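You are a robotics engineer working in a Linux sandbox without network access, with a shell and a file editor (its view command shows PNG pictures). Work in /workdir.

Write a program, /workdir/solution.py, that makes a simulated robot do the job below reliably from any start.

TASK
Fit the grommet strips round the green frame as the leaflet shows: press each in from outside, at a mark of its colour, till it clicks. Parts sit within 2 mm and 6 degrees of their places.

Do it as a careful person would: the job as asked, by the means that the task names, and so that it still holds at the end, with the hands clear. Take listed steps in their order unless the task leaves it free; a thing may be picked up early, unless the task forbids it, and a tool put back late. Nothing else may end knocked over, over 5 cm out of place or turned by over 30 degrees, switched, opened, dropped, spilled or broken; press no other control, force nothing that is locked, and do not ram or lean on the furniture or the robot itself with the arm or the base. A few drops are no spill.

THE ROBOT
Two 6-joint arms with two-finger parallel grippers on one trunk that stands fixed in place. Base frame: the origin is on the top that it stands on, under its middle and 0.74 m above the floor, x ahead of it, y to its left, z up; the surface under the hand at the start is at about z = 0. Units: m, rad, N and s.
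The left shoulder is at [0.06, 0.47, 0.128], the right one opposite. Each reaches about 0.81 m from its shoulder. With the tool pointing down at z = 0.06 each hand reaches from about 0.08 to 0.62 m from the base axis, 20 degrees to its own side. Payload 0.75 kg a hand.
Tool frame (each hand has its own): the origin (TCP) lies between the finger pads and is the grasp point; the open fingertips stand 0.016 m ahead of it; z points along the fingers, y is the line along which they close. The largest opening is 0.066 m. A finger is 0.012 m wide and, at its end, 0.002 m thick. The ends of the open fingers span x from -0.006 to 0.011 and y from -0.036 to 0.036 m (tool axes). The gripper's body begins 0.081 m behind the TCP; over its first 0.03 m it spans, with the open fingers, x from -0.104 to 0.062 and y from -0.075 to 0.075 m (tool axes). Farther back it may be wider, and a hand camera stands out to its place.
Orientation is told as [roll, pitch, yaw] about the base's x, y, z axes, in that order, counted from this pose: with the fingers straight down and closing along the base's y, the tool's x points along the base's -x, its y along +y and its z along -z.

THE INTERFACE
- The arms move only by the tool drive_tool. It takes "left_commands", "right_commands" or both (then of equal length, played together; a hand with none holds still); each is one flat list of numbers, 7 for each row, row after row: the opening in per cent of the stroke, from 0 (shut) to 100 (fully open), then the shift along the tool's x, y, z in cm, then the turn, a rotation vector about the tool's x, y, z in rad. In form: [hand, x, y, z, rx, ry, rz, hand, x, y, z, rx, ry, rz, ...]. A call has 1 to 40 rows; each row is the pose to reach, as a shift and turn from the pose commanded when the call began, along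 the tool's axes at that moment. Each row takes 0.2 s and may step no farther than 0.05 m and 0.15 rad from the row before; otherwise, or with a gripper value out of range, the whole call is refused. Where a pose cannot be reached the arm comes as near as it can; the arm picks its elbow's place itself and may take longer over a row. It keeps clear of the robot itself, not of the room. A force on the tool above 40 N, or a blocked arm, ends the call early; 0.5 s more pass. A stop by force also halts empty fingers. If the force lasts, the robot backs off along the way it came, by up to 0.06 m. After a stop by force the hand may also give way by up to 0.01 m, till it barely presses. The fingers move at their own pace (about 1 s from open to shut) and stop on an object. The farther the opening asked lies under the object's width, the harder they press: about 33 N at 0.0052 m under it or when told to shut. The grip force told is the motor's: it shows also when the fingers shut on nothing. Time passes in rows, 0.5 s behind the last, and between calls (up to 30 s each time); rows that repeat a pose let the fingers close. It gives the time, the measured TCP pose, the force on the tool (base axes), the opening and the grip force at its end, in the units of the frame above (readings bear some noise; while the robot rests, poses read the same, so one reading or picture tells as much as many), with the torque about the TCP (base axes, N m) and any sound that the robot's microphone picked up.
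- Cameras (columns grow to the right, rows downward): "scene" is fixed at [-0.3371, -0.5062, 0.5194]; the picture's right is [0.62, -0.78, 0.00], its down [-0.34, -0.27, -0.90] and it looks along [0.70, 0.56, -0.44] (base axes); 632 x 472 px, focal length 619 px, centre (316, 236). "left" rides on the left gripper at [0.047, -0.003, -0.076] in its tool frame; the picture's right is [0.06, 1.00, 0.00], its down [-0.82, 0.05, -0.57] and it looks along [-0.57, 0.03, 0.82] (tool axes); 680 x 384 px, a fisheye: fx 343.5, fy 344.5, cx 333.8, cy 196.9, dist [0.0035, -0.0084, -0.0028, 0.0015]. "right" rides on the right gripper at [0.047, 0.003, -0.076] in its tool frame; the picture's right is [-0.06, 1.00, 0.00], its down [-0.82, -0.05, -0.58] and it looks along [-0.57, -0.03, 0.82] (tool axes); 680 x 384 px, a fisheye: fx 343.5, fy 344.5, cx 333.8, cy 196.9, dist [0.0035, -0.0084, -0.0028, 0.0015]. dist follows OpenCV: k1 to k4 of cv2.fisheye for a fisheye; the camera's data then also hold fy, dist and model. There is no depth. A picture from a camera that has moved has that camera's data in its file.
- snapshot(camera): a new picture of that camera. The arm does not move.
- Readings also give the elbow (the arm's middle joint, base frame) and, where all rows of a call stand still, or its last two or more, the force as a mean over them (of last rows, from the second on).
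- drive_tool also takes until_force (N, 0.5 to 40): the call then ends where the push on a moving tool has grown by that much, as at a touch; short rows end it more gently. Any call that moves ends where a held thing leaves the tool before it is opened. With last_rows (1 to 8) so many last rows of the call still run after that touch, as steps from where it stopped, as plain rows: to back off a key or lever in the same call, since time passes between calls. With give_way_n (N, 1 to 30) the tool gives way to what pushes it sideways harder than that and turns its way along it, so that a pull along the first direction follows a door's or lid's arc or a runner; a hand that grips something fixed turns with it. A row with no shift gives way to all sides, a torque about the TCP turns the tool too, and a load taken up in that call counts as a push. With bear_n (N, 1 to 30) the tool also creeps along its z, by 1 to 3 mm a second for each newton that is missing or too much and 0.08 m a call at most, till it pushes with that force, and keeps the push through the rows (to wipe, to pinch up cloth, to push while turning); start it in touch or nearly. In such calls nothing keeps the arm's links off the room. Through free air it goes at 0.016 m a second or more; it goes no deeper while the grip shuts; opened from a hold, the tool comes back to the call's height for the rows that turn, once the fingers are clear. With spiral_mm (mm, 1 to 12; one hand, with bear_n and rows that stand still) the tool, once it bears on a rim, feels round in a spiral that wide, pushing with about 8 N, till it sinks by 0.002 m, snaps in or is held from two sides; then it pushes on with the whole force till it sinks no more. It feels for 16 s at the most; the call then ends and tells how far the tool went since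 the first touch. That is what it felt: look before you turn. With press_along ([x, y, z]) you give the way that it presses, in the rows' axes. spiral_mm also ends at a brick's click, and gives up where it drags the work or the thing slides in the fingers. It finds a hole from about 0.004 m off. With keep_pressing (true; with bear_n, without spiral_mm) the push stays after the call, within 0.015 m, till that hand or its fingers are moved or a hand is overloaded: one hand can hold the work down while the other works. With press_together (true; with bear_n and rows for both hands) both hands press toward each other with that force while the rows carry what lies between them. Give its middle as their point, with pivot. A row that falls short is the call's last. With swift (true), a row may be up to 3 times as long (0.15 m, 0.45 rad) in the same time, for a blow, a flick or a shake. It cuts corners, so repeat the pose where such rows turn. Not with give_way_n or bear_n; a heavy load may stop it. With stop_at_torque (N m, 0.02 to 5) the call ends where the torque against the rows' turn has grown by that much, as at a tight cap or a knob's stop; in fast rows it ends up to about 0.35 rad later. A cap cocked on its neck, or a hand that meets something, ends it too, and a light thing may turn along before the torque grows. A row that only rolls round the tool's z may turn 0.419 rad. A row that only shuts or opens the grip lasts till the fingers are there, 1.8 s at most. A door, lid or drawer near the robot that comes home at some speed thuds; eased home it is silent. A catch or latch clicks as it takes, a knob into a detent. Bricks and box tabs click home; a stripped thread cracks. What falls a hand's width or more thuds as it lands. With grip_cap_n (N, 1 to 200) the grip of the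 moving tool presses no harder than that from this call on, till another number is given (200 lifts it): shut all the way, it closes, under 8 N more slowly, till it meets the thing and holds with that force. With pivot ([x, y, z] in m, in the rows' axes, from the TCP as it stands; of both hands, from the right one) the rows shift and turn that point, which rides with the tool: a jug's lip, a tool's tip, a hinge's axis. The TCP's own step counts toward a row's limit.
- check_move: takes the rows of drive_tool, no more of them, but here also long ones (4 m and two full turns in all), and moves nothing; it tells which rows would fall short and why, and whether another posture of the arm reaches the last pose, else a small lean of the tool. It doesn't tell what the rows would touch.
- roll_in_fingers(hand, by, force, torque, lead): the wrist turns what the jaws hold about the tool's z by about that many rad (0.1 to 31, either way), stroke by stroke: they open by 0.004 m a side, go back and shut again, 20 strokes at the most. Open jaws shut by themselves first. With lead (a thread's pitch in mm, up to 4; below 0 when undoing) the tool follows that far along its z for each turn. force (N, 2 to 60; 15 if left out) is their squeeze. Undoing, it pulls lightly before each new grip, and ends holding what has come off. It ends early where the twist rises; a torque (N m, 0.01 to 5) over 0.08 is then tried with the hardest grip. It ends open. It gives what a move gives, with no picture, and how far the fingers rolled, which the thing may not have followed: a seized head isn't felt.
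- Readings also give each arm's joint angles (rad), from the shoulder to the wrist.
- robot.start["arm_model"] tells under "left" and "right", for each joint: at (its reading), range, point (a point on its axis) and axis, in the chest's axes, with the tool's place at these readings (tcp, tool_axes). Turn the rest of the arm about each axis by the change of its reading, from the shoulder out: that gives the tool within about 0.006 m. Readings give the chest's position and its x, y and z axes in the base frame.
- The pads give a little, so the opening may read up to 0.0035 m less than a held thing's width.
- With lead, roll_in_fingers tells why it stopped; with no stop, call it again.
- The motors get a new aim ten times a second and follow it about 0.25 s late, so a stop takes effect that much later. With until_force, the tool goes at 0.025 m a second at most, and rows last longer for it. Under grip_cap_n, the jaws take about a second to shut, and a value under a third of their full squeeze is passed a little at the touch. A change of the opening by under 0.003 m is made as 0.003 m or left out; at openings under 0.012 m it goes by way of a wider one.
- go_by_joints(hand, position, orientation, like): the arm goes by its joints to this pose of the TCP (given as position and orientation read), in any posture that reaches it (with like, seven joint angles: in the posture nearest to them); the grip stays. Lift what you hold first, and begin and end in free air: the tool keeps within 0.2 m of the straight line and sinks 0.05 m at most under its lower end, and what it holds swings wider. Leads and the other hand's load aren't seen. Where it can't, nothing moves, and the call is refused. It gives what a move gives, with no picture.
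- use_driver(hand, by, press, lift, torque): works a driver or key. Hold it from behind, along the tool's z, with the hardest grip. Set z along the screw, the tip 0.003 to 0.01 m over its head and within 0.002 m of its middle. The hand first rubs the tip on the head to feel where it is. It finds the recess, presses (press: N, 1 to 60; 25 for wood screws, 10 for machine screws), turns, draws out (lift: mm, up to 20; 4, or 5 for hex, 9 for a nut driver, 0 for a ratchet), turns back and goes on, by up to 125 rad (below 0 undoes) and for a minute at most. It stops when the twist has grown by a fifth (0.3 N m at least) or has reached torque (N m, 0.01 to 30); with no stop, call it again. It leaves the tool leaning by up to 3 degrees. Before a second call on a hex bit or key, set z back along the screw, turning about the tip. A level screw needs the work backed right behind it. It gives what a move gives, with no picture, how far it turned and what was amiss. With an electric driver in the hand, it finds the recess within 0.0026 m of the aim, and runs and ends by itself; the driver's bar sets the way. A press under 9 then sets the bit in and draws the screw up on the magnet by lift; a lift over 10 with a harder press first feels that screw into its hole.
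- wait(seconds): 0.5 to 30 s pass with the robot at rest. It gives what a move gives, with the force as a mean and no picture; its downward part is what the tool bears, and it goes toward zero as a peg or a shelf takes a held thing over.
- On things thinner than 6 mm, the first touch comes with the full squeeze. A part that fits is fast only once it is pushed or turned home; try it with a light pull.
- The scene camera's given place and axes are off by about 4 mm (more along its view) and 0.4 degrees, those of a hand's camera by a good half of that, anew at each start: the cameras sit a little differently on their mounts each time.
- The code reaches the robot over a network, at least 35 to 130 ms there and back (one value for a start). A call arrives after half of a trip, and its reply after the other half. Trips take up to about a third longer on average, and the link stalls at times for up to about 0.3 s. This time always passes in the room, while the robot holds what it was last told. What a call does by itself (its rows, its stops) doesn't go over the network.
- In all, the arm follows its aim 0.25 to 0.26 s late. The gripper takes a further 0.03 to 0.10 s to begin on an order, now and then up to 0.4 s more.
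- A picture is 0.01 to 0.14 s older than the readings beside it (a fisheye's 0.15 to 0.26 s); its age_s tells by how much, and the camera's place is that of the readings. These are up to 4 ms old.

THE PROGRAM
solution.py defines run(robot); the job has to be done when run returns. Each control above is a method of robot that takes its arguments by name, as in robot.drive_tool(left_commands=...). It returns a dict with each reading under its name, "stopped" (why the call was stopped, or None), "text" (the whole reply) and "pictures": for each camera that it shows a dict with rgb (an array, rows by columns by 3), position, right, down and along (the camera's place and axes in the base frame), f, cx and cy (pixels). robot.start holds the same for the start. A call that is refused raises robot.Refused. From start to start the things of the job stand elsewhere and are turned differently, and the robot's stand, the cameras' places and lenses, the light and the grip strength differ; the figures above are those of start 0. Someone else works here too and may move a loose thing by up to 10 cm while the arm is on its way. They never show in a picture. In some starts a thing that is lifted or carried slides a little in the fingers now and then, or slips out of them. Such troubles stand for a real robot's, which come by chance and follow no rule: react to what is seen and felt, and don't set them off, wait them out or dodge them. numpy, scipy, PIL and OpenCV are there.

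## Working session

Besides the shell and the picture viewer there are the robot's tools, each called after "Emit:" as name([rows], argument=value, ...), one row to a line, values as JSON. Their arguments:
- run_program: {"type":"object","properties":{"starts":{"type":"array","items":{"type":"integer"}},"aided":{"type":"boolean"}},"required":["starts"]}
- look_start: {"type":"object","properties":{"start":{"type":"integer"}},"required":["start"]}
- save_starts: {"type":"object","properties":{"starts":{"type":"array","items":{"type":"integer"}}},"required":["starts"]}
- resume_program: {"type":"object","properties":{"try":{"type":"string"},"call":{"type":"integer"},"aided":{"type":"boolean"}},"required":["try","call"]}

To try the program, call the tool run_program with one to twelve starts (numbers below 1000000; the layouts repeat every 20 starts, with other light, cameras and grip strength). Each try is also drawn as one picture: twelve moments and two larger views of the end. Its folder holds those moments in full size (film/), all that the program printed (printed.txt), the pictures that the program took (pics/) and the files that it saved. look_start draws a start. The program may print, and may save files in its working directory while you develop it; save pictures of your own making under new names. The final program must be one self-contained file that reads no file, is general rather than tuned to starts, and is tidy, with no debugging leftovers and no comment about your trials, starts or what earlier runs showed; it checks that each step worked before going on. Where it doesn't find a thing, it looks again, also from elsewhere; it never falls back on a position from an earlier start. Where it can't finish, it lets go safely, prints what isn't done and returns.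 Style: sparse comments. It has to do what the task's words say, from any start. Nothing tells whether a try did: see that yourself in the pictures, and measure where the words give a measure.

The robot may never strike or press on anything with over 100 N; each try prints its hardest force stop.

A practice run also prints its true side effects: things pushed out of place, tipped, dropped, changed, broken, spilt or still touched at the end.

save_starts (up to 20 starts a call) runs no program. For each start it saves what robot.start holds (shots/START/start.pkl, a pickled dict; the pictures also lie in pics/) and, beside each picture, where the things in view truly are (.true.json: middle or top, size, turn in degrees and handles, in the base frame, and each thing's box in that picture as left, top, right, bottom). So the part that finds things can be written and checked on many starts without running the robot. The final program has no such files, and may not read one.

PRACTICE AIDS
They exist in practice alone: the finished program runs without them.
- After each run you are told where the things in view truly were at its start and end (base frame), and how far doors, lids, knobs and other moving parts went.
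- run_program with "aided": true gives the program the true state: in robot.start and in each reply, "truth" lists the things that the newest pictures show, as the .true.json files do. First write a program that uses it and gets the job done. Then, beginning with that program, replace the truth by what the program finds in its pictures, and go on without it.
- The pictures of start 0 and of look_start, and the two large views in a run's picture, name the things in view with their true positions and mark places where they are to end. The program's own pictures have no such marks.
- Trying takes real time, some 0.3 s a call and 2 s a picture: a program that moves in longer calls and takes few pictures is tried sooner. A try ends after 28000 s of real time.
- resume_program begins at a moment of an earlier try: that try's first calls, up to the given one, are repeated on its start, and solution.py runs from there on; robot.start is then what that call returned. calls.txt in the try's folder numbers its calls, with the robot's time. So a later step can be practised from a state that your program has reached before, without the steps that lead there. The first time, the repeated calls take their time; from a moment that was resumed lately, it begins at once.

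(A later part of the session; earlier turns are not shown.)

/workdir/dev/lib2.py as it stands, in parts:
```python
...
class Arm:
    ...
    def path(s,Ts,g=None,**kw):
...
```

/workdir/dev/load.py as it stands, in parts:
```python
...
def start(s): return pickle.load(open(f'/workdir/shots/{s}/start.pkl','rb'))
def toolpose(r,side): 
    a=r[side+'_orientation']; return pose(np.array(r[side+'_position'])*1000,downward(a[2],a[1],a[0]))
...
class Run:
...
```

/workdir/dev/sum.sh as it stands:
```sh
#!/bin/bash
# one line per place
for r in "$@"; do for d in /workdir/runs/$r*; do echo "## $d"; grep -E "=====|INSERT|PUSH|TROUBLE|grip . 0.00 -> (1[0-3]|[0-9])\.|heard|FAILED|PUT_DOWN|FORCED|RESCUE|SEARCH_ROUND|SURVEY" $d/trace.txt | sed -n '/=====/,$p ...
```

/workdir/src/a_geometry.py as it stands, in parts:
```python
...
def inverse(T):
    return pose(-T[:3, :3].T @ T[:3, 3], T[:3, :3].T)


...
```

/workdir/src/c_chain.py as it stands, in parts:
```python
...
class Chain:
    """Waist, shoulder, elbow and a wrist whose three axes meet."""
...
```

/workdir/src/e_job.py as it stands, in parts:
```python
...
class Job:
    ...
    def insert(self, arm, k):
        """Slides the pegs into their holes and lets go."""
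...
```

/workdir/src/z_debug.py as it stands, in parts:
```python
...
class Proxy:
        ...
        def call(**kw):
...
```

Emit:
run_program(starts=[146,140,77,151,66,144,39,51], aided=false)

```text
start 146: the program ran to its end; ended at 737 s after 356 calls; force stops 0; side effects: none; picture: runs/046_start146/film.png
truly, at the start (base frame, m): frame jig middle [0.36, 0.247, 0.049], turned -95.0 degrees; short grommet strip middle [0.255, -0.364, 0.013], turned -89.0 degrees; short grommet strip middle [0.254, -0.302, 0.013], turned -89.0 degrees; medium grommet strip middle [0.313, -0.363, 0.013], turned -89.0 degrees; medium grommet strip middle [0.312, -0.301, 0.013], turned -89.0 degrees; long grommet strip middle [0.37, -0.35, 0.013], turned -89.0 degrees; long grommet strip middle [0.369, -0.268, 0.013], turned -89.0 degrees; long grommet strip middle [0.367, -0.187, 0.013], turned -89.0 degrees; long grommet strip middle [0.415, -0.35, 0.013], turned -89.0 degrees; long grommet strip middle [0.414, -0.268, 0.013], turned -89.0 degrees; long grommet strip middle [0.412, -0.186, 0.013], turned -89.0 degrees; medium grommet strip middle [0.311, -0.239, 0.013], turned -89.0 degrees; medium grommet strip middle [0.31, -0.177, 0.013], turned -89.0 degrees; short grommet strip middle [0.253, -0.24, 0.013], turned -89.0 degrees; short grommet strip middle [0.252, -0.178, 0.013], turned -89.0 degrees; grommet strip board middle [0.321, -0.269, 0.006], turned -89.0 degrees
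truly, at the end (base frame, m): frame jig middle [0.36, 0.247, 0.049], turned -95.0 degrees; short grommet strip middle [0.255, -0.364, 0.013], turned -89.0 degrees; short grommet strip middle [0.254, -0.302, 0.013], turned -89.0 degrees; medium grommet strip middle [0.313, -0.363, 0.013], turned -89.0 degrees; medium grommet strip middle [0.312, -0.301, 0.013], turned -89.0 degrees; long grommet strip middle [0.441, -0.009, 0.085], turned 71.0 degrees; long grommet strip middle [0.369, -0.268, 0.013], turned -89.0 degrees; long grommet strip middle [0.411, -0.057, 0.085], turned 44.0 degrees; long grommet strip middle [0.415, -0.35, 0.013], turned -89.0 degrees; long grommet strip middle [0.414, -0.268, 0.013], turned -89.0 degrees; long grommet strip middle [0.412, -0.186, 0.013], turned -89.0 degrees; medium grommet strip middle [0.449, 0.042, 0.085], turned 90.0 degrees; medium grommet strip middle [0.31, -0.177, 0.013], turned -89.0 degrees; short grommet strip middle [0.253, -0.24, 0.013], turned -89.0 degrees; short grommet strip middle [0.252, -0.178, 0.013], turned -89.0 degrees; grommet strip board middle [0.321, -0.269, 0.006], turned -89.0 degrees
The black strip for hole 23: the left arm cannot reach its goal.
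The black strip for hole 23: the left arm cannot reach its goal.
The black strip for hole 23: the pegs do not go far enough in with this grip.
The black strip for hole 23: the pegs do not go far enough in with this grip.
calls 356 sim 737.4 real 334 cpu 25 done 3 troubles 4

start 140: the program ran to its end; ended at 463 s after 204 calls; force stops 0; side effects: none; picture: runs/046_start140/film.png
truly, at the start (base frame, m): frame jig middle [0.34, 0.309, 0.049], turned -90.0 degrees; short grommet strip middle [0.278, -0.312, 0.013], turned -87.0 degrees; short grommet strip middle [0.275, -0.25, 0.013], turned -87.0 degrees; medium grommet strip middle [0.336, -0.309, 0.013], turned -87.0 degrees; medium grommet strip middle [0.333, -0.247, 0.013], turned -87.0 degrees; long grommet strip middle [0.393, -0.295, 0.013], turned -87.0 degrees; long grommet strip middle [0.388, -0.213, 0.013], turned -87.0 degrees; long grommet strip middle [0.384, -0.131, 0.013], turned -87.0 degrees; long grommet strip middle [0.438, -0.292, 0.013], turned -87.0 degrees; long grommet strip middle [0.433, -0.21, 0.013], turned -87.0 degrees; long grommet strip middle [0.429, -0.128, 0.013], turned -87.0 degrees; medium grommet strip middle [0.329, -0.185, 0.013], turned -87.0 degrees; medium grommet strip middle [0.326, -0.123, 0.013], turned -87.0 degrees; short grommet strip middle [0.271, -0.188, 0.013], turned -87.0 degrees; short grommet strip middle [0.268, -0.126, 0.013], turned -87.0 degrees; grommet strip board middle [0.34, -0.216, 0.006], turned -87.0 degrees
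truly, at the end (base frame, m): frame jig middle [0.34, 0.309, 0.049], turned -90.0 degrees; short grommet strip middle [0.278, -0.312, 0.013], turned -87.0 degrees; short grommet strip middle [0.275, -0.25, 0.013], turned -87.0 degrees; medium grommet strip middle [0.336, -0.309, 0.013], turned -87.0 degrees; medium grommet strip middle [0.445, 0.112, 0.085], turned 95.0 degrees; long grommet strip middle [0.393, -0.295, 0.013], turned -87.0 degrees; long grommet strip middle [0.416, 0.01, 0.085], turned 48.0 degrees; long grommet strip middle [0.384, -0.131, 0.013], turned -87.0 degrees; long grommet strip middle [0.441, 0.06, 0.085], turned 76.0 degrees; long grommet strip middle [0.433, -0.21, 0.013], turned -87.0 degrees; long grommet strip middle [0.429, -0.128, 0.013], turned -87.0 degrees; medium grommet strip middle [0.329, -0.185, 0.013], turned -87.0 degrees; medium grommet strip middle [0.326, -0.123, 0.013], turned -87.0 degrees; short grommet strip middle [0.271, -0.188, 0.013], turned -87.0 degrees; short grommet strip middle [0.268, -0.126, 0.013], turned -87.0 degrees; grommet strip board middle [0.34, -0.216, 0.006], turned -87.0 degrees
calls 204 sim 463.0 real 199 cpu 15 done 3 troubles 0

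start 77: the program ran to its end; ended at 399 s after 173 calls; force stops 0; side effects: none; picture: runs/046_start77/film.png
truly, at the start (base frame, m): frame jig middle [0.34, 0.309, 0.049], turned -90.0 degrees; short grommet strip middle [0.258, -0.313, 0.013], turned -90.0 degrees; short grommet strip middle [0.258, -0.251, 0.013], turned -90.0 degrees; medium grommet strip middle [0.316, -0.313, 0.013], turned -90.0 degrees; medium grommet strip middle [0.316, -0.251, 0.013], turned -90.0 degrees; long grommet strip middle [0.373, -0.302, 0.013], turned -90.0 degrees; long grommet strip middle [0.373, -0.22, 0.013], turned -90.0 degrees; long grommet strip middle [0.373, -0.138, 0.013], turned -90.0 degrees; long grommet strip middle [0.418, -0.302, 0.013], turned -90.0 degrees; long grommet strip middle [0.418, -0.22, 0.013], turned -90.0 degrees; long grommet strip middle [0.418, -0.138, 0.013], turned -90.0 degrees; medium grommet strip middle [0.316, -0.189, 0.013], turned -90.0 degrees; medium grommet strip middle [0.316, -0.127, 0.013], turned -90.0 degrees; short grommet strip middle [0.258, -0.189, 0.013], turned -90.0 degrees; short grommet strip middle [0.258, -0.127, 0.013], turned -90.0 degrees; grommet strip board middle [0.325, -0.22, 0.006], turned -90.0 degrees
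truly, at the end (base frame, m): frame jig middle [0.34, 0.309, 0.049], turned -90.0 degrees; short grommet strip middle [0.257, -0.316, 0.013], turned -90.0 degrees; short grommet strip middle [0.257, -0.254, 0.013], turned -90.0 degrees; medium grommet strip middle [0.315, -0.316, 0.013], turned -90.0 degrees; medium grommet strip middle [0.316, -0.254, 0.013], turned -90.0 degrees; long grommet strip middle [0.416, 0.01, 0.085], turned 48.0 degrees; long grommet strip middle [0.373, -0.223, 0.013], turned -90.0 degrees; long grommet strip middle [0.373, -0.141, 0.013], turned -90.0 degrees; long grommet strip middle [0.441, 0.06, 0.085], turned 76.0 degrees; long grommet strip middle [0.418, -0.224, 0.013], turned -90.0 degrees; long grommet strip middle [0.418, -0.142, 0.013], turned -90.0 degrees; medium grommet strip middle [0.445, 0.112, 0.085], turned 95.0 degrees; medium grommet strip middle [0.316, -0.13, 0.013], turned -90.0 degrees; short grommet strip middle [0.258, -0.192, 0.013], turned -90.0 degrees; short grommet strip middle [0.258, -0.13, 0.013], turned -90.0 degrees; grommet strip board middle [0.325, -0.223, 0.006], turned -90.0 degrees
calls 173 sim 398.7 real 179 cpu 14 done 3 troubles 0

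start 151: the program ran to its end; ended at 532 s after 236 calls; force stops 0; side effects: none; picture: runs/046_start151/film.png
truly, at the start (base frame, m): frame jig middle [0.34, 0.259, 0.049], turned -90.0 degrees; short grommet strip middle [0.255, -0.363, 0.013], turned -92.0 degrees; short grommet strip middle [0.258, -0.301, 0.013], turned -92.0 degrees; medium grommet strip middle [0.313, -0.365, 0.013], turned -92.0 degrees; medium grommet strip middle [0.316, -0.303, 0.013], turned -92.0 degrees; long grommet strip middle [0.371, -0.357, 0.013], turned -92.0 degrees; long grommet strip middle [0.374, -0.275, 0.013], turned -92.0 degrees; long grommet strip middle [0.378, -0.193, 0.013], turned -92.0 degrees; long grommet strip middle [0.416, -0.359, 0.013], turned -92.0 degrees; long grommet strip middle [0.419, -0.277, 0.013], turned -92.0 degrees; long grommet strip middle [0.423, -0.195, 0.013], turned -92.0 degrees; medium grommet strip middle [0.319, -0.242, 0.013], turned -92.0 degrees; medium grommet strip middle [0.321, -0.18, 0.013], turned -92.0 degrees; short grommet strip middle [0.26, -0.239, 0.013], turned -92.0 degrees; short grommet strip middle [0.263, -0.177, 0.013], turned -92.0 degrees; grommet strip board middle [0.326, -0.273, 0.006], turned -92.0 degrees
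truly, at the end (base frame, m): frame jig middle [0.34, 0.259, 0.049], turned -90.0 degrees; short grommet strip middle [0.255, -0.363, 0.013], turned -92.0 degrees; short grommet strip middle [0.258, -0.301, 0.013], turned -92.0 degrees; medium grommet strip middle [0.313, -0.365, 0.013], turned -92.0 degrees; medium grommet strip middle [0.316, -0.303, 0.013], turned -92.0 degrees; long grommet strip middle [0.414, -0.04, 0.085], turned 48.0 degrees; long grommet strip middle [0.374, -0.275, 0.013], turned -92.0 degrees; long grommet strip middle [0.378, -0.193, 0.013], turned -92.0 degrees; long grommet strip middle [0.44, 0.009, 0.085], turned 76.0 degrees; long grommet strip middle [0.419, -0.277, 0.013], turned -92.0 degrees; long grommet strip middle [0.423, -0.195, 0.013], turned -92.0 degrees; medium grommet strip middle [0.444, 0.061, 0.085], turned 94.0 degrees; medium grommet strip middle [0.321, -0.18, 0.013], turned -92.0 degrees; short grommet strip middle [0.26, -0.239, 0.013], turned -92.0 degrees; short grommet strip middle [0.263, -0.177, 0.013], turned -92.0 degrees; grommet strip board middle [0.326, -0.273, 0.006], turned -92.0 degrees
calls 236 sim 532.2 real 238 cpu 21 done 3 troubles 0

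start 66: the program ran to its end; ended at 343 s after 149 calls; force stops 0; side effects: none; picture: runs/046_start66/film.png
truly, at the start (base frame, m): frame jig middle [0.36, 0.247, 0.049], turned -95.0 degrees; short grommet strip middle [0.255, -0.364, 0.013], turned -89.0 degrees; short grommet strip middle [0.254, -0.302, 0.013], turned -89.0 degrees; medium grommet strip middle [0.313, -0.363, 0.013], turned -89.0 degrees; medium grommet strip middle [0.312, -0.301, 0.013], turned -89.0 degrees; long grommet strip middle [0.37, -0.35, 0.013], turned -89.0 degrees; long grommet strip middle [0.369, -0.268, 0.013], turned -89.0 degrees; long grommet strip middle [0.367, -0.187, 0.013], turned -89.0 degrees; long grommet strip middle [0.415, -0.35, 0.013], turned -89.0 degrees; long grommet strip middle [0.414, -0.268, 0.013], turned -89.0 degrees; long grommet strip middle [0.412, -0.186, 0.013], turned -89.0 degrees; medium grommet strip middle [0.311, -0.239, 0.013], turned -89.0 degrees; medium grommet strip middle [0.31, -0.177, 0.013], turned -89.0 degrees; short grommet strip middle [0.253, -0.24, 0.013], turned -89.0 degrees; short grommet strip middle [0.252, -0.178, 0.013], turned -89.0 degrees; grommet strip board middle [0.321, -0.269, 0.006], turned -89.0 degrees
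truly, at the end (base frame, m): frame jig middle [0.36, 0.247, 0.049], turned -95.0 degrees; short grommet strip middle [0.255, -0.364, 0.013], turned -89.0 degrees; short grommet strip middle [0.254, -0.302, 0.013], turned -89.0 degrees; medium grommet strip middle [0.314, -0.363, 0.013], turned -89.0 degrees; medium grommet strip middle [0.312, -0.301, 0.013], turned -89.0 degrees; long grommet strip middle [0.37, -0.35, 0.013], turned -89.0 degrees; long grommet strip middle [0.411, -0.057, 0.085], turned 44.0 degrees; long grommet strip middle [0.441, -0.01, 0.085], turned 71.0 degrees; long grommet strip middle [0.415, -0.35, 0.013], turned -89.0 degrees; long grommet strip middle [0.414, -0.268, 0.013], turned -89.0 degrees; long grommet strip middle [0.412, -0.186, 0.013], turned -89.0 degrees; medium grommet strip middle [0.311, -0.239, 0.013], turned -89.0 degrees; medium grommet strip middle [0.449, 0.042, 0.085], turned 90.0 degrees; short grommet strip middle [0.253, -0.24, 0.013], turned -89.0 degrees; short grommet strip middle [0.252, -0.178, 0.013], turned -89.0 degrees; grommet strip board middle [0.321, -0.269, 0.006], turned -89.0 degrees
calls 149 sim 343.0 real 159 cpu 11 done 3 troubles 0

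start 144: the program ran to its end; ended at 448 s after 202 calls; force stops 0; side effects: none; picture: runs/046_start144/film.png
truly, at the start (base frame, m): frame jig middle [0.34, 0.259, 0.049], turned -90.0 degrees; short grommet strip middle [0.258, -0.363, 0.013], turned -90.0 degrees; short grommet strip middle [0.258, -0.301, 0.013], turned -90.0 degrees; medium grommet strip middle [0.316, -0.363, 0.013], turned -90.0 degrees; medium grommet strip middle [0.316, -0.301, 0.013], turned -90.0 degrees; long grommet strip middle [0.373, -0.352, 0.013], turned -90.0 degrees; long grommet strip middle [0.373, -0.27, 0.013], turned -90.0 degrees; long grommet strip middle [0.373, -0.188, 0.013], turned -90.0 degrees; long grommet strip middle [0.418, -0.352, 0.013], turned -90.0 degrees; long grommet strip middle [0.418, -0.27, 0.013], turned -90.0 degrees; long grommet strip middle [0.418, -0.188, 0.013], turned -90.0 degrees; medium grommet strip middle [0.316, -0.239, 0.013], turned -90.0 degrees; medium grommet strip middle [0.316, -0.177, 0.013], turned -90.0 degrees; short grommet strip middle [0.258, -0.239, 0.013], turned -90.0 degrees; short grommet strip middle [0.258, -0.177, 0.013], turned -90.0 degrees; grommet leaflet middle [0.603, -0.033, 0.133], turned -86.0 degrees
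truly, at the end (base frame, m): frame jig middle [0.34, 0.259, 0.049], turned -90.0 degrees; short grommet strip middle [0.258, -0.363, 0.013], turned -90.0 degrees; short grommet strip middle [0.258, -0.301, 0.013], turned -90.0 degrees; medium grommet strip middle [0.316, -0.363, 0.013], turned -90.0 degrees; medium grommet strip middle [0.316, -0.301, 0.013], turned -90.0 degrees; long grommet strip middle [0.373, -0.352, 0.013], turned -90.0 degrees; long grommet strip middle [0.415, -0.04, 0.085], turned 48.0 degrees; long grommet strip middle [0.441, 0.01, 0.085], turned 76.0 degrees; long grommet strip middle [0.418, -0.352, 0.013], turned -90.0 degrees; long grommet strip middle [0.418, -0.27, 0.013], turned -90.0 degrees; long grommet strip middle [0.418, -0.188, 0.013], turned -90.0 degrees; medium grommet strip middle [0.445, 0.061, 0.085], turned 95.0 degrees; medium grommet strip middle [0.316, -0.177, 0.013], turned -90.0 degrees; short grommet strip middle [0.258, -0.239, 0.013], turned -90.0 degrees; short grommet strip middle [0.258, -0.177, 0.013], turned -90.0 degrees; grommet strip board middle [0.325, -0.27, 0.006], turned -90.0 degrees
calls 202 sim 447.8 real 193 cpu 15 done 3 troubles 0

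start 39: the program ran to its end; ended at 404 s after 174 calls; force stops 0; side effects: none; picture: runs/046_start39/film.png
truly, at the start (base frame, m): frame jig middle [0.29, 0.259, 0.049], turned -90.0 degrees; short grommet strip middle [0.208, -0.363, 0.013], turned -90.0 degrees; short grommet strip middle [0.208, -0.301, 0.013], turned -90.0 degrees; medium grommet strip middle [0.266, -0.363, 0.013], turned -90.0 degrees; medium grommet strip middle [0.266, -0.301, 0.013], turned -90.0 degrees; long grommet strip middle [0.323, -0.352, 0.013], turned -90.0 degrees; long grommet strip middle [0.323, -0.27, 0.013], turned -90.0 degrees; long grommet strip middle [0.323, -0.188, 0.013], turned -90.0 degrees; long grommet strip middle [0.368, -0.352, 0.013], turned -90.0 degrees; long grommet strip middle [0.368, -0.27, 0.013], turned -90.0 degrees; long grommet strip middle [0.368, -0.188, 0.013], turned -90.0 degrees; medium grommet strip middle [0.266, -0.239, 0.013], turned -90.0 degrees; medium grommet strip middle [0.266, -0.177, 0.013], turned -90.0 degrees; short grommet strip middle [0.208, -0.239, 0.013], turned -90.0 degrees; short grommet strip middle [0.208, -0.177, 0.013], turned -90.0 degrees; grommet leaflet middle [0.565, -0.009, 0.133], turned -92.0 degrees
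truly, at the end (base frame, m): frame jig middle [0.29, 0.259, 0.049], turned -90.0 degrees; short grommet strip middle [0.208, -0.363, 0.013], turned -90.0 degrees; short grommet strip middle [0.208, -0.301, 0.013], turned -90.0 degrees; medium grommet strip middle [0.266, -0.363, 0.013], turned -90.0 degrees; medium grommet strip middle [0.266, -0.301, 0.013], turned -90.0 degrees; long grommet strip middle [0.323, -0.352, 0.013], turned -90.0 degrees; long grommet strip middle [0.323, -0.27, 0.013], turned -90.0 degrees; long grommet strip middle [0.391, 0.01, 0.085], turned 76.0 degrees; long grommet strip middle [0.368, -0.352, 0.013], turned -90.0 degrees; long grommet strip middle [0.366, -0.04, 0.085], turned 48.0 degrees; long grommet strip middle [0.368, -0.188, 0.013], turned -90.0 degrees; medium grommet strip middle [0.266, -0.239, 0.013], turned -90.0 degrees; medium grommet strip middle [0.395, 0.062, 0.085], turned 95.0 degrees; short grommet strip middle [0.208, -0.239, 0.013], turned -90.0 degrees; short grommet strip middle [0.208, -0.177, 0.013], turned -90.0 degrees; grommet strip board middle [0.275, -0.27, 0.006], turned -90.0 degrees
calls 174 sim 403.8 real 184 cpu 14 done 3 troubles 0

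start 51: the program ran to its end; ended at 35 s after 25 calls; force stops 0; side effects: none; picture: runs/046_start51/film.png
truly, at the start (base frame, m): frame jig middle [0.34, 0.259, 0.049], turned -90.0 degrees; short grommet strip middle [0.255, -0.363, 0.013], turned -92.0 degrees; short grommet strip middle [0.258, -0.301, 0.013], turned -92.0 degrees; medium grommet strip middle [0.313, -0.366, 0.013], turned -92.0 degrees; medium grommet strip middle [0.316, -0.304, 0.013], turned -92.0 degrees; long grommet strip middle [0.371, -0.357, 0.013], turned -92.0 degrees; long grommet strip middle [0.374, -0.275, 0.013], turned -92.0 degrees; long grommet strip middle [0.378, -0.193, 0.013], turned -92.0 degrees; long grommet strip middle [0.416, -0.359, 0.013], turned -92.0 degrees; long grommet strip middle [0.419, -0.277, 0.013], turned -92.0 degrees; long grommet strip middle [0.423, -0.195, 0.013], turned -92.0 degrees; medium grommet strip middle [0.318, -0.242, 0.013], turned -92.0 degrees; medium grommet strip middle [0.321, -0.18, 0.013], turned -92.0 degrees; short grommet strip middle [0.26, -0.239, 0.013], turned -92.0 degrees; short grommet strip middle [0.263, -0.177, 0.013], turned -92.0 degrees; grommet strip board middle [0.326, -0.273, 0.006], turned -92.0 degrees
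truly, at the end (base frame, m): frame jig middle [0.34, 0.259, 0.049], turned -90.0 degrees; short grommet strip middle [0.255, -0.363, 0.013], turned -92.0 degrees; short grommet strip middle [0.258, -0.301, 0.013], turned -92.0 degrees; medium grommet strip middle [0.313, -0.366, 0.013], turned -92.0 degrees; medium grommet strip middle [0.316, -0.304, 0.013], turned -92.0 degrees; long grommet strip middle [0.371, -0.357, 0.013], turned -92.0 degrees; long grommet strip middle [0.374, -0.275, 0.013], turned -92.0 degrees; long grommet strip middle [0.378, -0.193, 0.013], turned -92.0 degrees; long grommet strip middle [0.416, -0.359, 0.013], turned -92.0 degrees; long grommet strip middle [0.419, -0.277, 0.013], turned -92.0 degrees; long grommet strip middle [0.423, -0.195, 0.013], turned -92.0 degrees; medium grommet strip middle [0.318, -0.242, 0.013], turned -92.0 degrees; medium grommet strip middle [0.321, -0.18, 0.013], turned -92.0 degrees; short grommet strip middle [0.26, -0.239, 0.013], turned -92.0 degrees; short grommet strip middle [0.263, -0.177, 0.013], turned -92.0 degrees; grommet strip board middle [0.326, -0.273, 0.006], turned -92.0 degrees
Getting ready: stopped in row 28 (left hand): the arm was blocked; the commanded pose is now the measured one.
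Getting ready: a move was refused (commands must be a list of 7 to 280 entries).
Getting ready: a move was refused (commands must be a list of 7 to 280 entries).
Not done: the black strip at hole 23.
Not done: the black strip at hole 29.
Not done: the yellow strip at hole 17.5.
calls 23 sim 35.2 real 27 cpu 6 done 0 troubles 3
```

```bash
cd /workdir; W=300 dev/sum.sh 046 | grep -v '^$'; grep -h -B2 "SEEN" runs/046*/trace.txt | grep -E "PUSH|SEEN" | sed 's/  */ /g' | cut -d' ' -f4- | paste - -
```

```text
## /workdir/runs/046_start140
24 56 black 23 v l P2.66 @0.29 *snap w12.40
73 166 black 29 v v l P2.17 @0.30 *snap w12.40
142 324 yellow 17.50 v l P10.80 @0.06 P2.85 @0.06 *snap w11.60
## /workdir/runs/046_start144
22 49 black 23 v v v l P1.18 @0.45 *snap w12.20
107 235 black 29 r P2.74 *snap w12.40
139 308 yellow 17.50 v v l P1.22 @0.31 *snap w11.30
## /workdir/runs/046_start146
24 56 black 23 SR v l Pinf @0.53 [the left arm cannot reach its goal] v l Pinf @0.52 [the left arm cannot reach its goal] v v v l P3.21 @0.52 [the pegs do not go far enough in with th] v l P3.25 @0.53 [the pegs do not go far enough in with th] v v l P0.97 @0.53 *snap w12.60
263 527 black 29 r P2.23 *snap w12.60
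299 606 yellow 17.50 v l P0.60 @0.31 w12.90 *snap w11.50
## /workdir/runs/046_start151
22 50 black 23 v SR RESCUE w12.70 SR v l P1.83 @0.37 *snap w12.40
119 286 black 29 r Pinf Pinf P10.41 P2.33 *snap w12.70
181 408 yellow 17.50 v l P2.30 @0.31 *snap w12.40
## /workdir/runs/046_start39
24 53 black 23 v l P1.81 @0.29 *snap w12.30
79 197 black 29 r P2.28 *snap w12.60
116 274 yellow 17.50 v l P2.23 @-0.03 *snap w11.50
## /workdir/runs/046_start51
## /workdir/runs/046_start66
24 54 black 23 v l P1.27 @0.51 *snap w12.50
71 160 black 29 r P1.41 *snap w12.50
103 233 yellow 17.50 v l P0.86 @0.30 *snap w11.40
## /workdir/runs/046_start77
24 55 black 23 v l P1.92 @0.23 P1.80 @0.23 *snap w12.50
78 175 black 29 v l P3.24 @0.31 *snap w12.50
128 295 yellow 17.50 v l P2.48 @0.06 *snap w11.60
PUSH gap 2.66 lead -0.07 lean 0.29	SEEN False 2.16/14/1.00 2.19/11/1.00 2.20/11/1.00
PUSH gap 2.17 lead 0.07 lean 0.30	SEEN False 1.99/11/1.00 2.01/11/1.00 2.02/11/1.00
PUSH gap 2.85 lead -0.75 lean 0.06	SEEN False 1.63/4/1.00 1.65/4/1.00 1.68/4/1.00
PUSH gap 1.18 lead -0.63 lean 0.45	SEEN False 1.96/20/1.00 1.97/20/1.00 1.98/23/1.00
PUSH gap 2.74 lead 0.11 lean -0.15	SEEN False 1.82/57/1.00 1.90/60/1.00 1.93/57/1.00
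PUSH gap 1.22 lead -0.73 lean 0.31	SEEN False 1.94/3/0.60 1.98/3/0.60 2.00/3/0.60
PUSH gap 3.21 lead -0.68 lean 0.52	SEEN True -0.04/10/0.43 4.16/23/0.88 4.16/23/0.88
PUSH gap 3.25 lead -0.40 lean 0.53	SEEN True 0.28/9/0.35 4.53/23/1.00 4.54/23/0.88
PUSH gap 0.97 lead -1.14 lean 0.53	SEEN False 2.15/26/1.00 2.14/23/1.00 2.14/23/1.00
PUSH gap 2.23 lead -0.31 lean -0.14	SEEN False 1.93/51/1.00 1.89/48/1.00 1.85/45/1.00
PUSH gap 0.60 lead -0.01 lean 0.31	SEEN False 1.79/4/0.80 1.82/4/0.80 1.85/4/0.80
PUSH gap 1.83 lead -1.08 lean 0.37	SEEN False 1.80/20/0.77 1.81/20/0.77 1.83/23/0.88
PUSH gap 2.33 lead -0.58 lean -0.15	SEEN False 1.95/51/1.00 2.00/51/1.00 1.85/41/0.93
PUSH gap 2.30 lead -0.83 lean 0.31	SEEN False 1.61/4/0.67 1.63/4/0.67 4.00/0/0.00
PUSH gap 1.81 lead -0.85 lean 0.29	SEEN False 1.95/8/1.00 1.95/11/1.00 1.98/11/1.00
PUSH gap 2.28 lead -0.92 lean -0.14	SEEN False 2.16/37/1.00 2.21/37/1.00 2.25/37/1.00
PUSH gap 2.23 lead -0.27 lean -0.03	SEEN False 1.52/4/1.00 1.57/4/1.00 1.61/4/1.00
PUSH gap 1.27 lead 0.45 lean 0.51	SEEN False 1.98/26/1.00 1.99/26/1.00 1.99/26/1.00
PUSH gap 1.41 lead -0.89 lean -0.14	SEEN False 1.46/47/1.00 1.52/48/1.00 1.57/49/1.00
PUSH gap 0.86 lead -0.26 lean 0.30	SEEN False 1.66/5/1.00 1.68/5/1.00 1.70/5/1.00
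PUSH gap 1.80 lead -0.01 lean 0.23	SEEN False 2.10/10/1.00 2.13/10/1.00 2.15/10/1.00
PUSH gap 3.24 lead 0.43 lean 0.31	SEEN False 2.38/11/1.00 2.39/11/1.00 2.41/11/1.00
PUSH gap 2.48 lead -1.55 lean 0.06	SEEN False 1.60/4/1.00 1.64/4/1.00 1.68/7/1.00
```

```bash
cd /workdir && cut -c1-220 runs/046_start51/trace.txt | head -60; cat dev/t77.py
```

```text
   0    0.0 FIND_FRAME
   1    3.0  travel r [ 0.73 -0.85 -1.38] droop [-0.23 -0.09]
   2    6.4  travel l [ 22.67 -64.14  -1.49] droop [-1.12  1.84]
   3    6.4  frame l True [-1.54 -0.15  1.04 -0.35  0.17  0.18] 97.00 0.92 m2 0
   3    6.4 LEARN_ARM
   4   11.5  travel l [ 33.73 -64.13  28.68] droop [-2.3   3.63]
   5   11.5  frame l True [ 2.51  0.38 -4.4  -0.8   1.81 -1.34] 167.00 0.94 m2 2
   6   16.0  travel l [ 11.29 -24.99  37.8 ] droop [-3.32  4.  ]
   7   16.0  frame l True [ 0.4   0.24 -0.07  0.04  0.07  0.07] 176.00 0.94 m2 1
   8   23.0   !! stopped in row 28 (left hand): the arm was blocked; the commanded pose is now the measured one
   8   23.0   TROUBLE travel stopped in row 28 (left hand): the arm was blocked; the commanded pose is now the measured one
   8   23.0 FIND_FRAME
   9   23.8   !! left hand out of reach, approached as far as the arm can: row 1 (row 1: joint 3, 5 at its end (1 is at the shoulder); short by 0.019 m and 0.035 rad)
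   9   23.8  travel l [ 65.17 -39.96 -56.15] droop [-4.  4.]
  10   23.8  frame l True [-0.59  0.68  0.79  0.08 -0.03  0.88] 102.00 0.54 m2 0
  10   23.8 LEARN_ARM
  11   26.6   !! left hand out of reach, approached as far as the arm can: row 1 (row 1: joint 3, 5 at its end (1 is at the shoulder); short by 0.022 m and 0.035 rad)
  11   26.6  travel l [-77.64  30.34 -16.78] droop [-4.  4.]
  12   26.6  frame l True [-0.05  0.03  0.02 -0.03 -0.01 -0.01] 101.00 0.54 m2 0
  13   27.6   !! left hand out of reach, approached as far as the arm can: row 1 (row 1: joint 3, 5 at its end (1 is at the shoulder); short by 0.023 m and 0.035 rad)
  13   27.6  travel l [-72.97 -25.2   33.21] droop [-4.  4.]
  14   27.6  frame l True [ 0.01  0.02  0.02 -0.02 -0.02  0.02] 105.00 0.56 m2 0
  15   28.6   !! left hand out of reach, approached as far as the arm can: row 1 (row 1: joint 3, 5 at its end (1 is at the shoulder); short by 0.022 m and 0.035 rad)
  15   28.6   TROUBLE travel a move was refused (commands must be a list of 7 to 280 entries)
  15   28.6 FIND_FRAME
  16   29.5   !! left hand out of reach, approached as far as the arm can: row 1 (row 1: joint 3, 5 at its end (1 is at the shoulder); short by 0.022 m and 0.035 rad)
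  16   29.5  travel l [ 65.86 -40.23 -56.79] droop [-4.  4.]
  17   29.5  frame l True [-1.21  1.17  0.01 -0.01 -0.01 -4.3 ] 102.00 0.54 m2 0
  17   29.5 LEARN_ARM
  18   32.4   !! left hand out of reach, approached as far as the arm can: row 1 (row 1: joint 3, 5 at its end (1 is at the shoulder); short by 0.022 m and 0.035 rad)
  18   32.4  travel l [-77.79  30.48 -16.69] droop [-4.  4.]
  19   32.4  frame l True [ 0.08 -0.    0.01 -0.01 -0.02 -0.01] 104.00 0.55 m2 0
  20   33.3   !! left hand out of reach, approached as far as the arm can: row 1 (row 1: joint 3, 5 at its end (1 is at the shoulder); short by 0.022 m and 0.035 rad)
  20   33.3  travel l [-72.94 -25.2   33.33] droop [-4.  4.]
  21   33.3  frame l True [ 0.01  0.08  0.02 -0.02 -0.01 -0.04] 101.00 0.54 m2 0
  22   34.3   !! left hand out of reach, approached as far as the arm can: row 1 (row 1: joint 3, 5 at its end (1 is at the shoulder); short by 0.022 m and 0.035 rad)
  22   34.3   TROUBLE travel a move was refused (commands must be a list of 7 to 280 entries)
  22   34.3 CLEAR_HANDS
  23   35.2  !! left hand out of reach, approached as far as the arm can: row 1 (row 1: joint 3, 5 at its end (1 is at the shoulder); short by 0.022 m and 0.035 rad)
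  23   35.2 travel l [  96.4  -250.02  -11.68] droop [-4.  4.]
from load import *
r=Run(sys.argv[1]); ch,out=aims(r,sys.argv[2])
for n in range(int(sys.argv[3]),int(sys.argv[4])+1):
    if n in out:
        a,q,F=out[n]
        if n==int(sys.argv[3]): q0=q; print(q0, 'bend',q0[2]-ch.straight,'mom',ch.moments(q))
        print(n,'cmd',np.round((a-q0)*1000,1),'got',np.round((q-q0)*1000,1),'lag',np.round((a-q)*1000,1),F)
```

View /workdir/runs/046_start51/film.png

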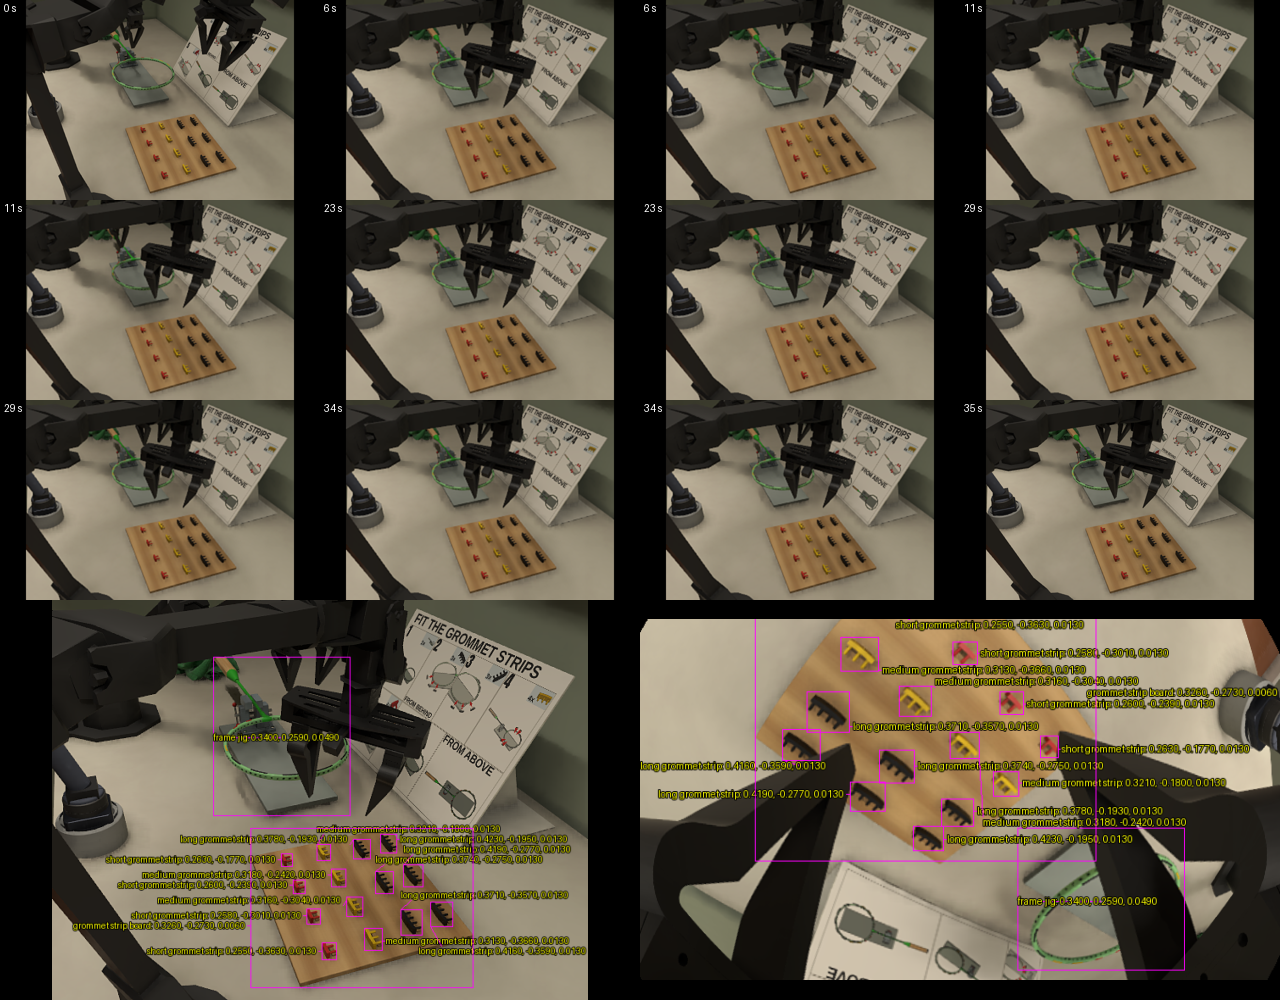

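```bash
cd /workdir && python3 - <<'E'
import sys; sys.path.insert(0,'/workdir/dev')
from load import *
np.set_printoptions(precision=3)
for name in ('046_start51','043_start51'):
    r=Run(name); ch=Chain(r.start,'left'); print(name,'straight',ch.straight,'start',r.start['left_joint angles'],r.start['left_position']); print(ch.limits.T)
    for n in (2,4,6,8,9):
        e=r.call[n][4]
        if 'left_position' in e: print(n,e['left_joint angles'],ch.inverse(toolpose(e,'left')),len(r.call[n][3]['left_commands'])//7, [l for l in e['text'].split('\n') if 'reach' in l or 'joint ' in l and 'angles' not in l][:2])
for s in sorted(map(int,__import__('os').listdir('/workdir/shots'))):
    st=start(s); print(s,*['%.2f'%(st[side+'_joint angles'][3]-Chain(st,side).straight) for side in ('left','right')],end=' | ')
print()
for d in sorted(glob.glob('/workdir/runs/04[34]_*')):
    st=Run(d.split('/')[-1]).start; print(d[-3:],*['%.2f'%(st[side+'_joint angles'][3]-Chain(st,side).straight) for side in ('left','right')],end=' | ')
E
```

```text
046_start51 straight 0.19550189829376424 start [1.114, 0.88, 0.0, 0.141, 0.002, 2.154, 1.103] [0.2891, 0.005, 0.2305]
[[-3.054 -1.815  0.035 -3.054 -1.833 -3.054]
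 [ 3.054  1.222  3.107  3.054  2.199  3.054]]
2 [0.977, 0.894, 0.0, 0.037, 0.003, 2.213, 0.981] [0.977 0.734 0.357 0.004 2.05  0.98 ] 14 []
4 [1.239, 0.915, 0.0, 0.033, -0.155, 2.213, 1.072] [ 1.239  0.759  0.347 -0.141  2.056  1.098] 19 []
6 [1.262, 0.997, 0.0, 0.03, -0.133, 2.215, 1.368] [ 1.263  0.83   0.364 -0.119  2.046  1.394] 19 []
8 [0.867, 1.002, 0.0, 0.028, 0.112, 2.215, -0.267] [ 0.868  0.834  0.367  0.1    2.045 -0.288] 28 []
9 [0.867, 1.002, 0.0, 0.028, 0.112, 2.215, -0.267] [ 0.868  0.833  0.369  0.1    2.043 -0.288] 17 ['left hand out of reach, approached as far as the arm can: row 1 (row 1: joint 3, 5 at its end (1 is at the shoulder); short by 0.019 m and 0.035 rad)']
043_start51 straight 0.19550189829376424 start [1.114, 0.88, 0.0, 0.141, 0.002, 2.154, 1.103] [0.2891, 0.005, 0.2305]
[[-3.054 -1.815  0.035 -3.054 -1.833 -3.054]
 [ 3.054  1.222  3.107  3.054  2.199  3.054]]
2 [0.977, 0.894, 0.0, 0.037, 0.003, 2.213, 0.981] [0.977 0.734 0.357 0.004 2.05  0.98 ] 14 []
4 [1.272, 0.222, 0.0, 1.34, -0.134, 1.52, 1.189] [ 1.272  0.222  1.339 -0.135  1.521  1.188] 19 []
6 [1.272, 0.457, 0.0, 1.162, -0.105, 1.518, 1.518] [ 1.273  0.458  1.161 -0.105  1.52   1.519] 8 []
8 [0.848, -0.01, 0.0, 1.815, 0.11, 1.187, -0.387] [ 0.847 -0.011  1.815  0.111  1.186 -0.388] 22 []
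0 0.42 1.24 | 1 0.59 0.94 | 2 0.40 1.16 | 3 0.28 1.25 | 4 0.50 1.26 | 5 0.38 1.37 | 6 1.27 1.30 | 7 0.23 1.21 | 8 0.33 1.01 | 9 0.80 1.29 | 10 0.61 1.25 | 11 0.34 1.46 | 12 0.43 1.18 | 13 0.30 1.21 | 14 0.66 1.21 | 15 0.26 1.27 | 16 0.20 1.17 | 17 0.08 1.18 | 18 0.46 1.32 | 19 0.53 1.39 | 100 0.57 1.23 | 101 0.75 1.23 | 102 0.77 1.19 | 103 0.83 1.11 | 104 0.55 1.26 | 105 0.35 1.20 | 106 1.42 1.25 | 107 0.30 1.05 | 108 0.57 1.22 | 109 0.67 1.26 | 110 0.30 1.41 | 111 1.45 1.07 | 112 0.47 1.29 | 113 0.26 1.30 | 114 0.22 1.06 | 115 0.35 1.35 | 116 0.67 1.14 | 117 0.64 1.19 | 118 0.44 1.18 | 119 1.20 1.30 | 
t51 -0.05 1.22 | t63 0.76 1.24 | t66 0.24 1.25 | t68 0.49 1.02 | t74 0.60 1.31 | t77 0.48 1.17 | 140 0.35 1.02 | 141 0.59 1.15 | 142 0.61 1.09 | 143 0.47 1.16 | 144 0.37 1.20 | 145 0.40 1.11 | 146 0.34 1.41 | 147 0.48 1.24 | 148 0.10 1.07 | 149 0.56 1.25 | 150 0.31 1.34 | 151 0.32 1.26 | 
```

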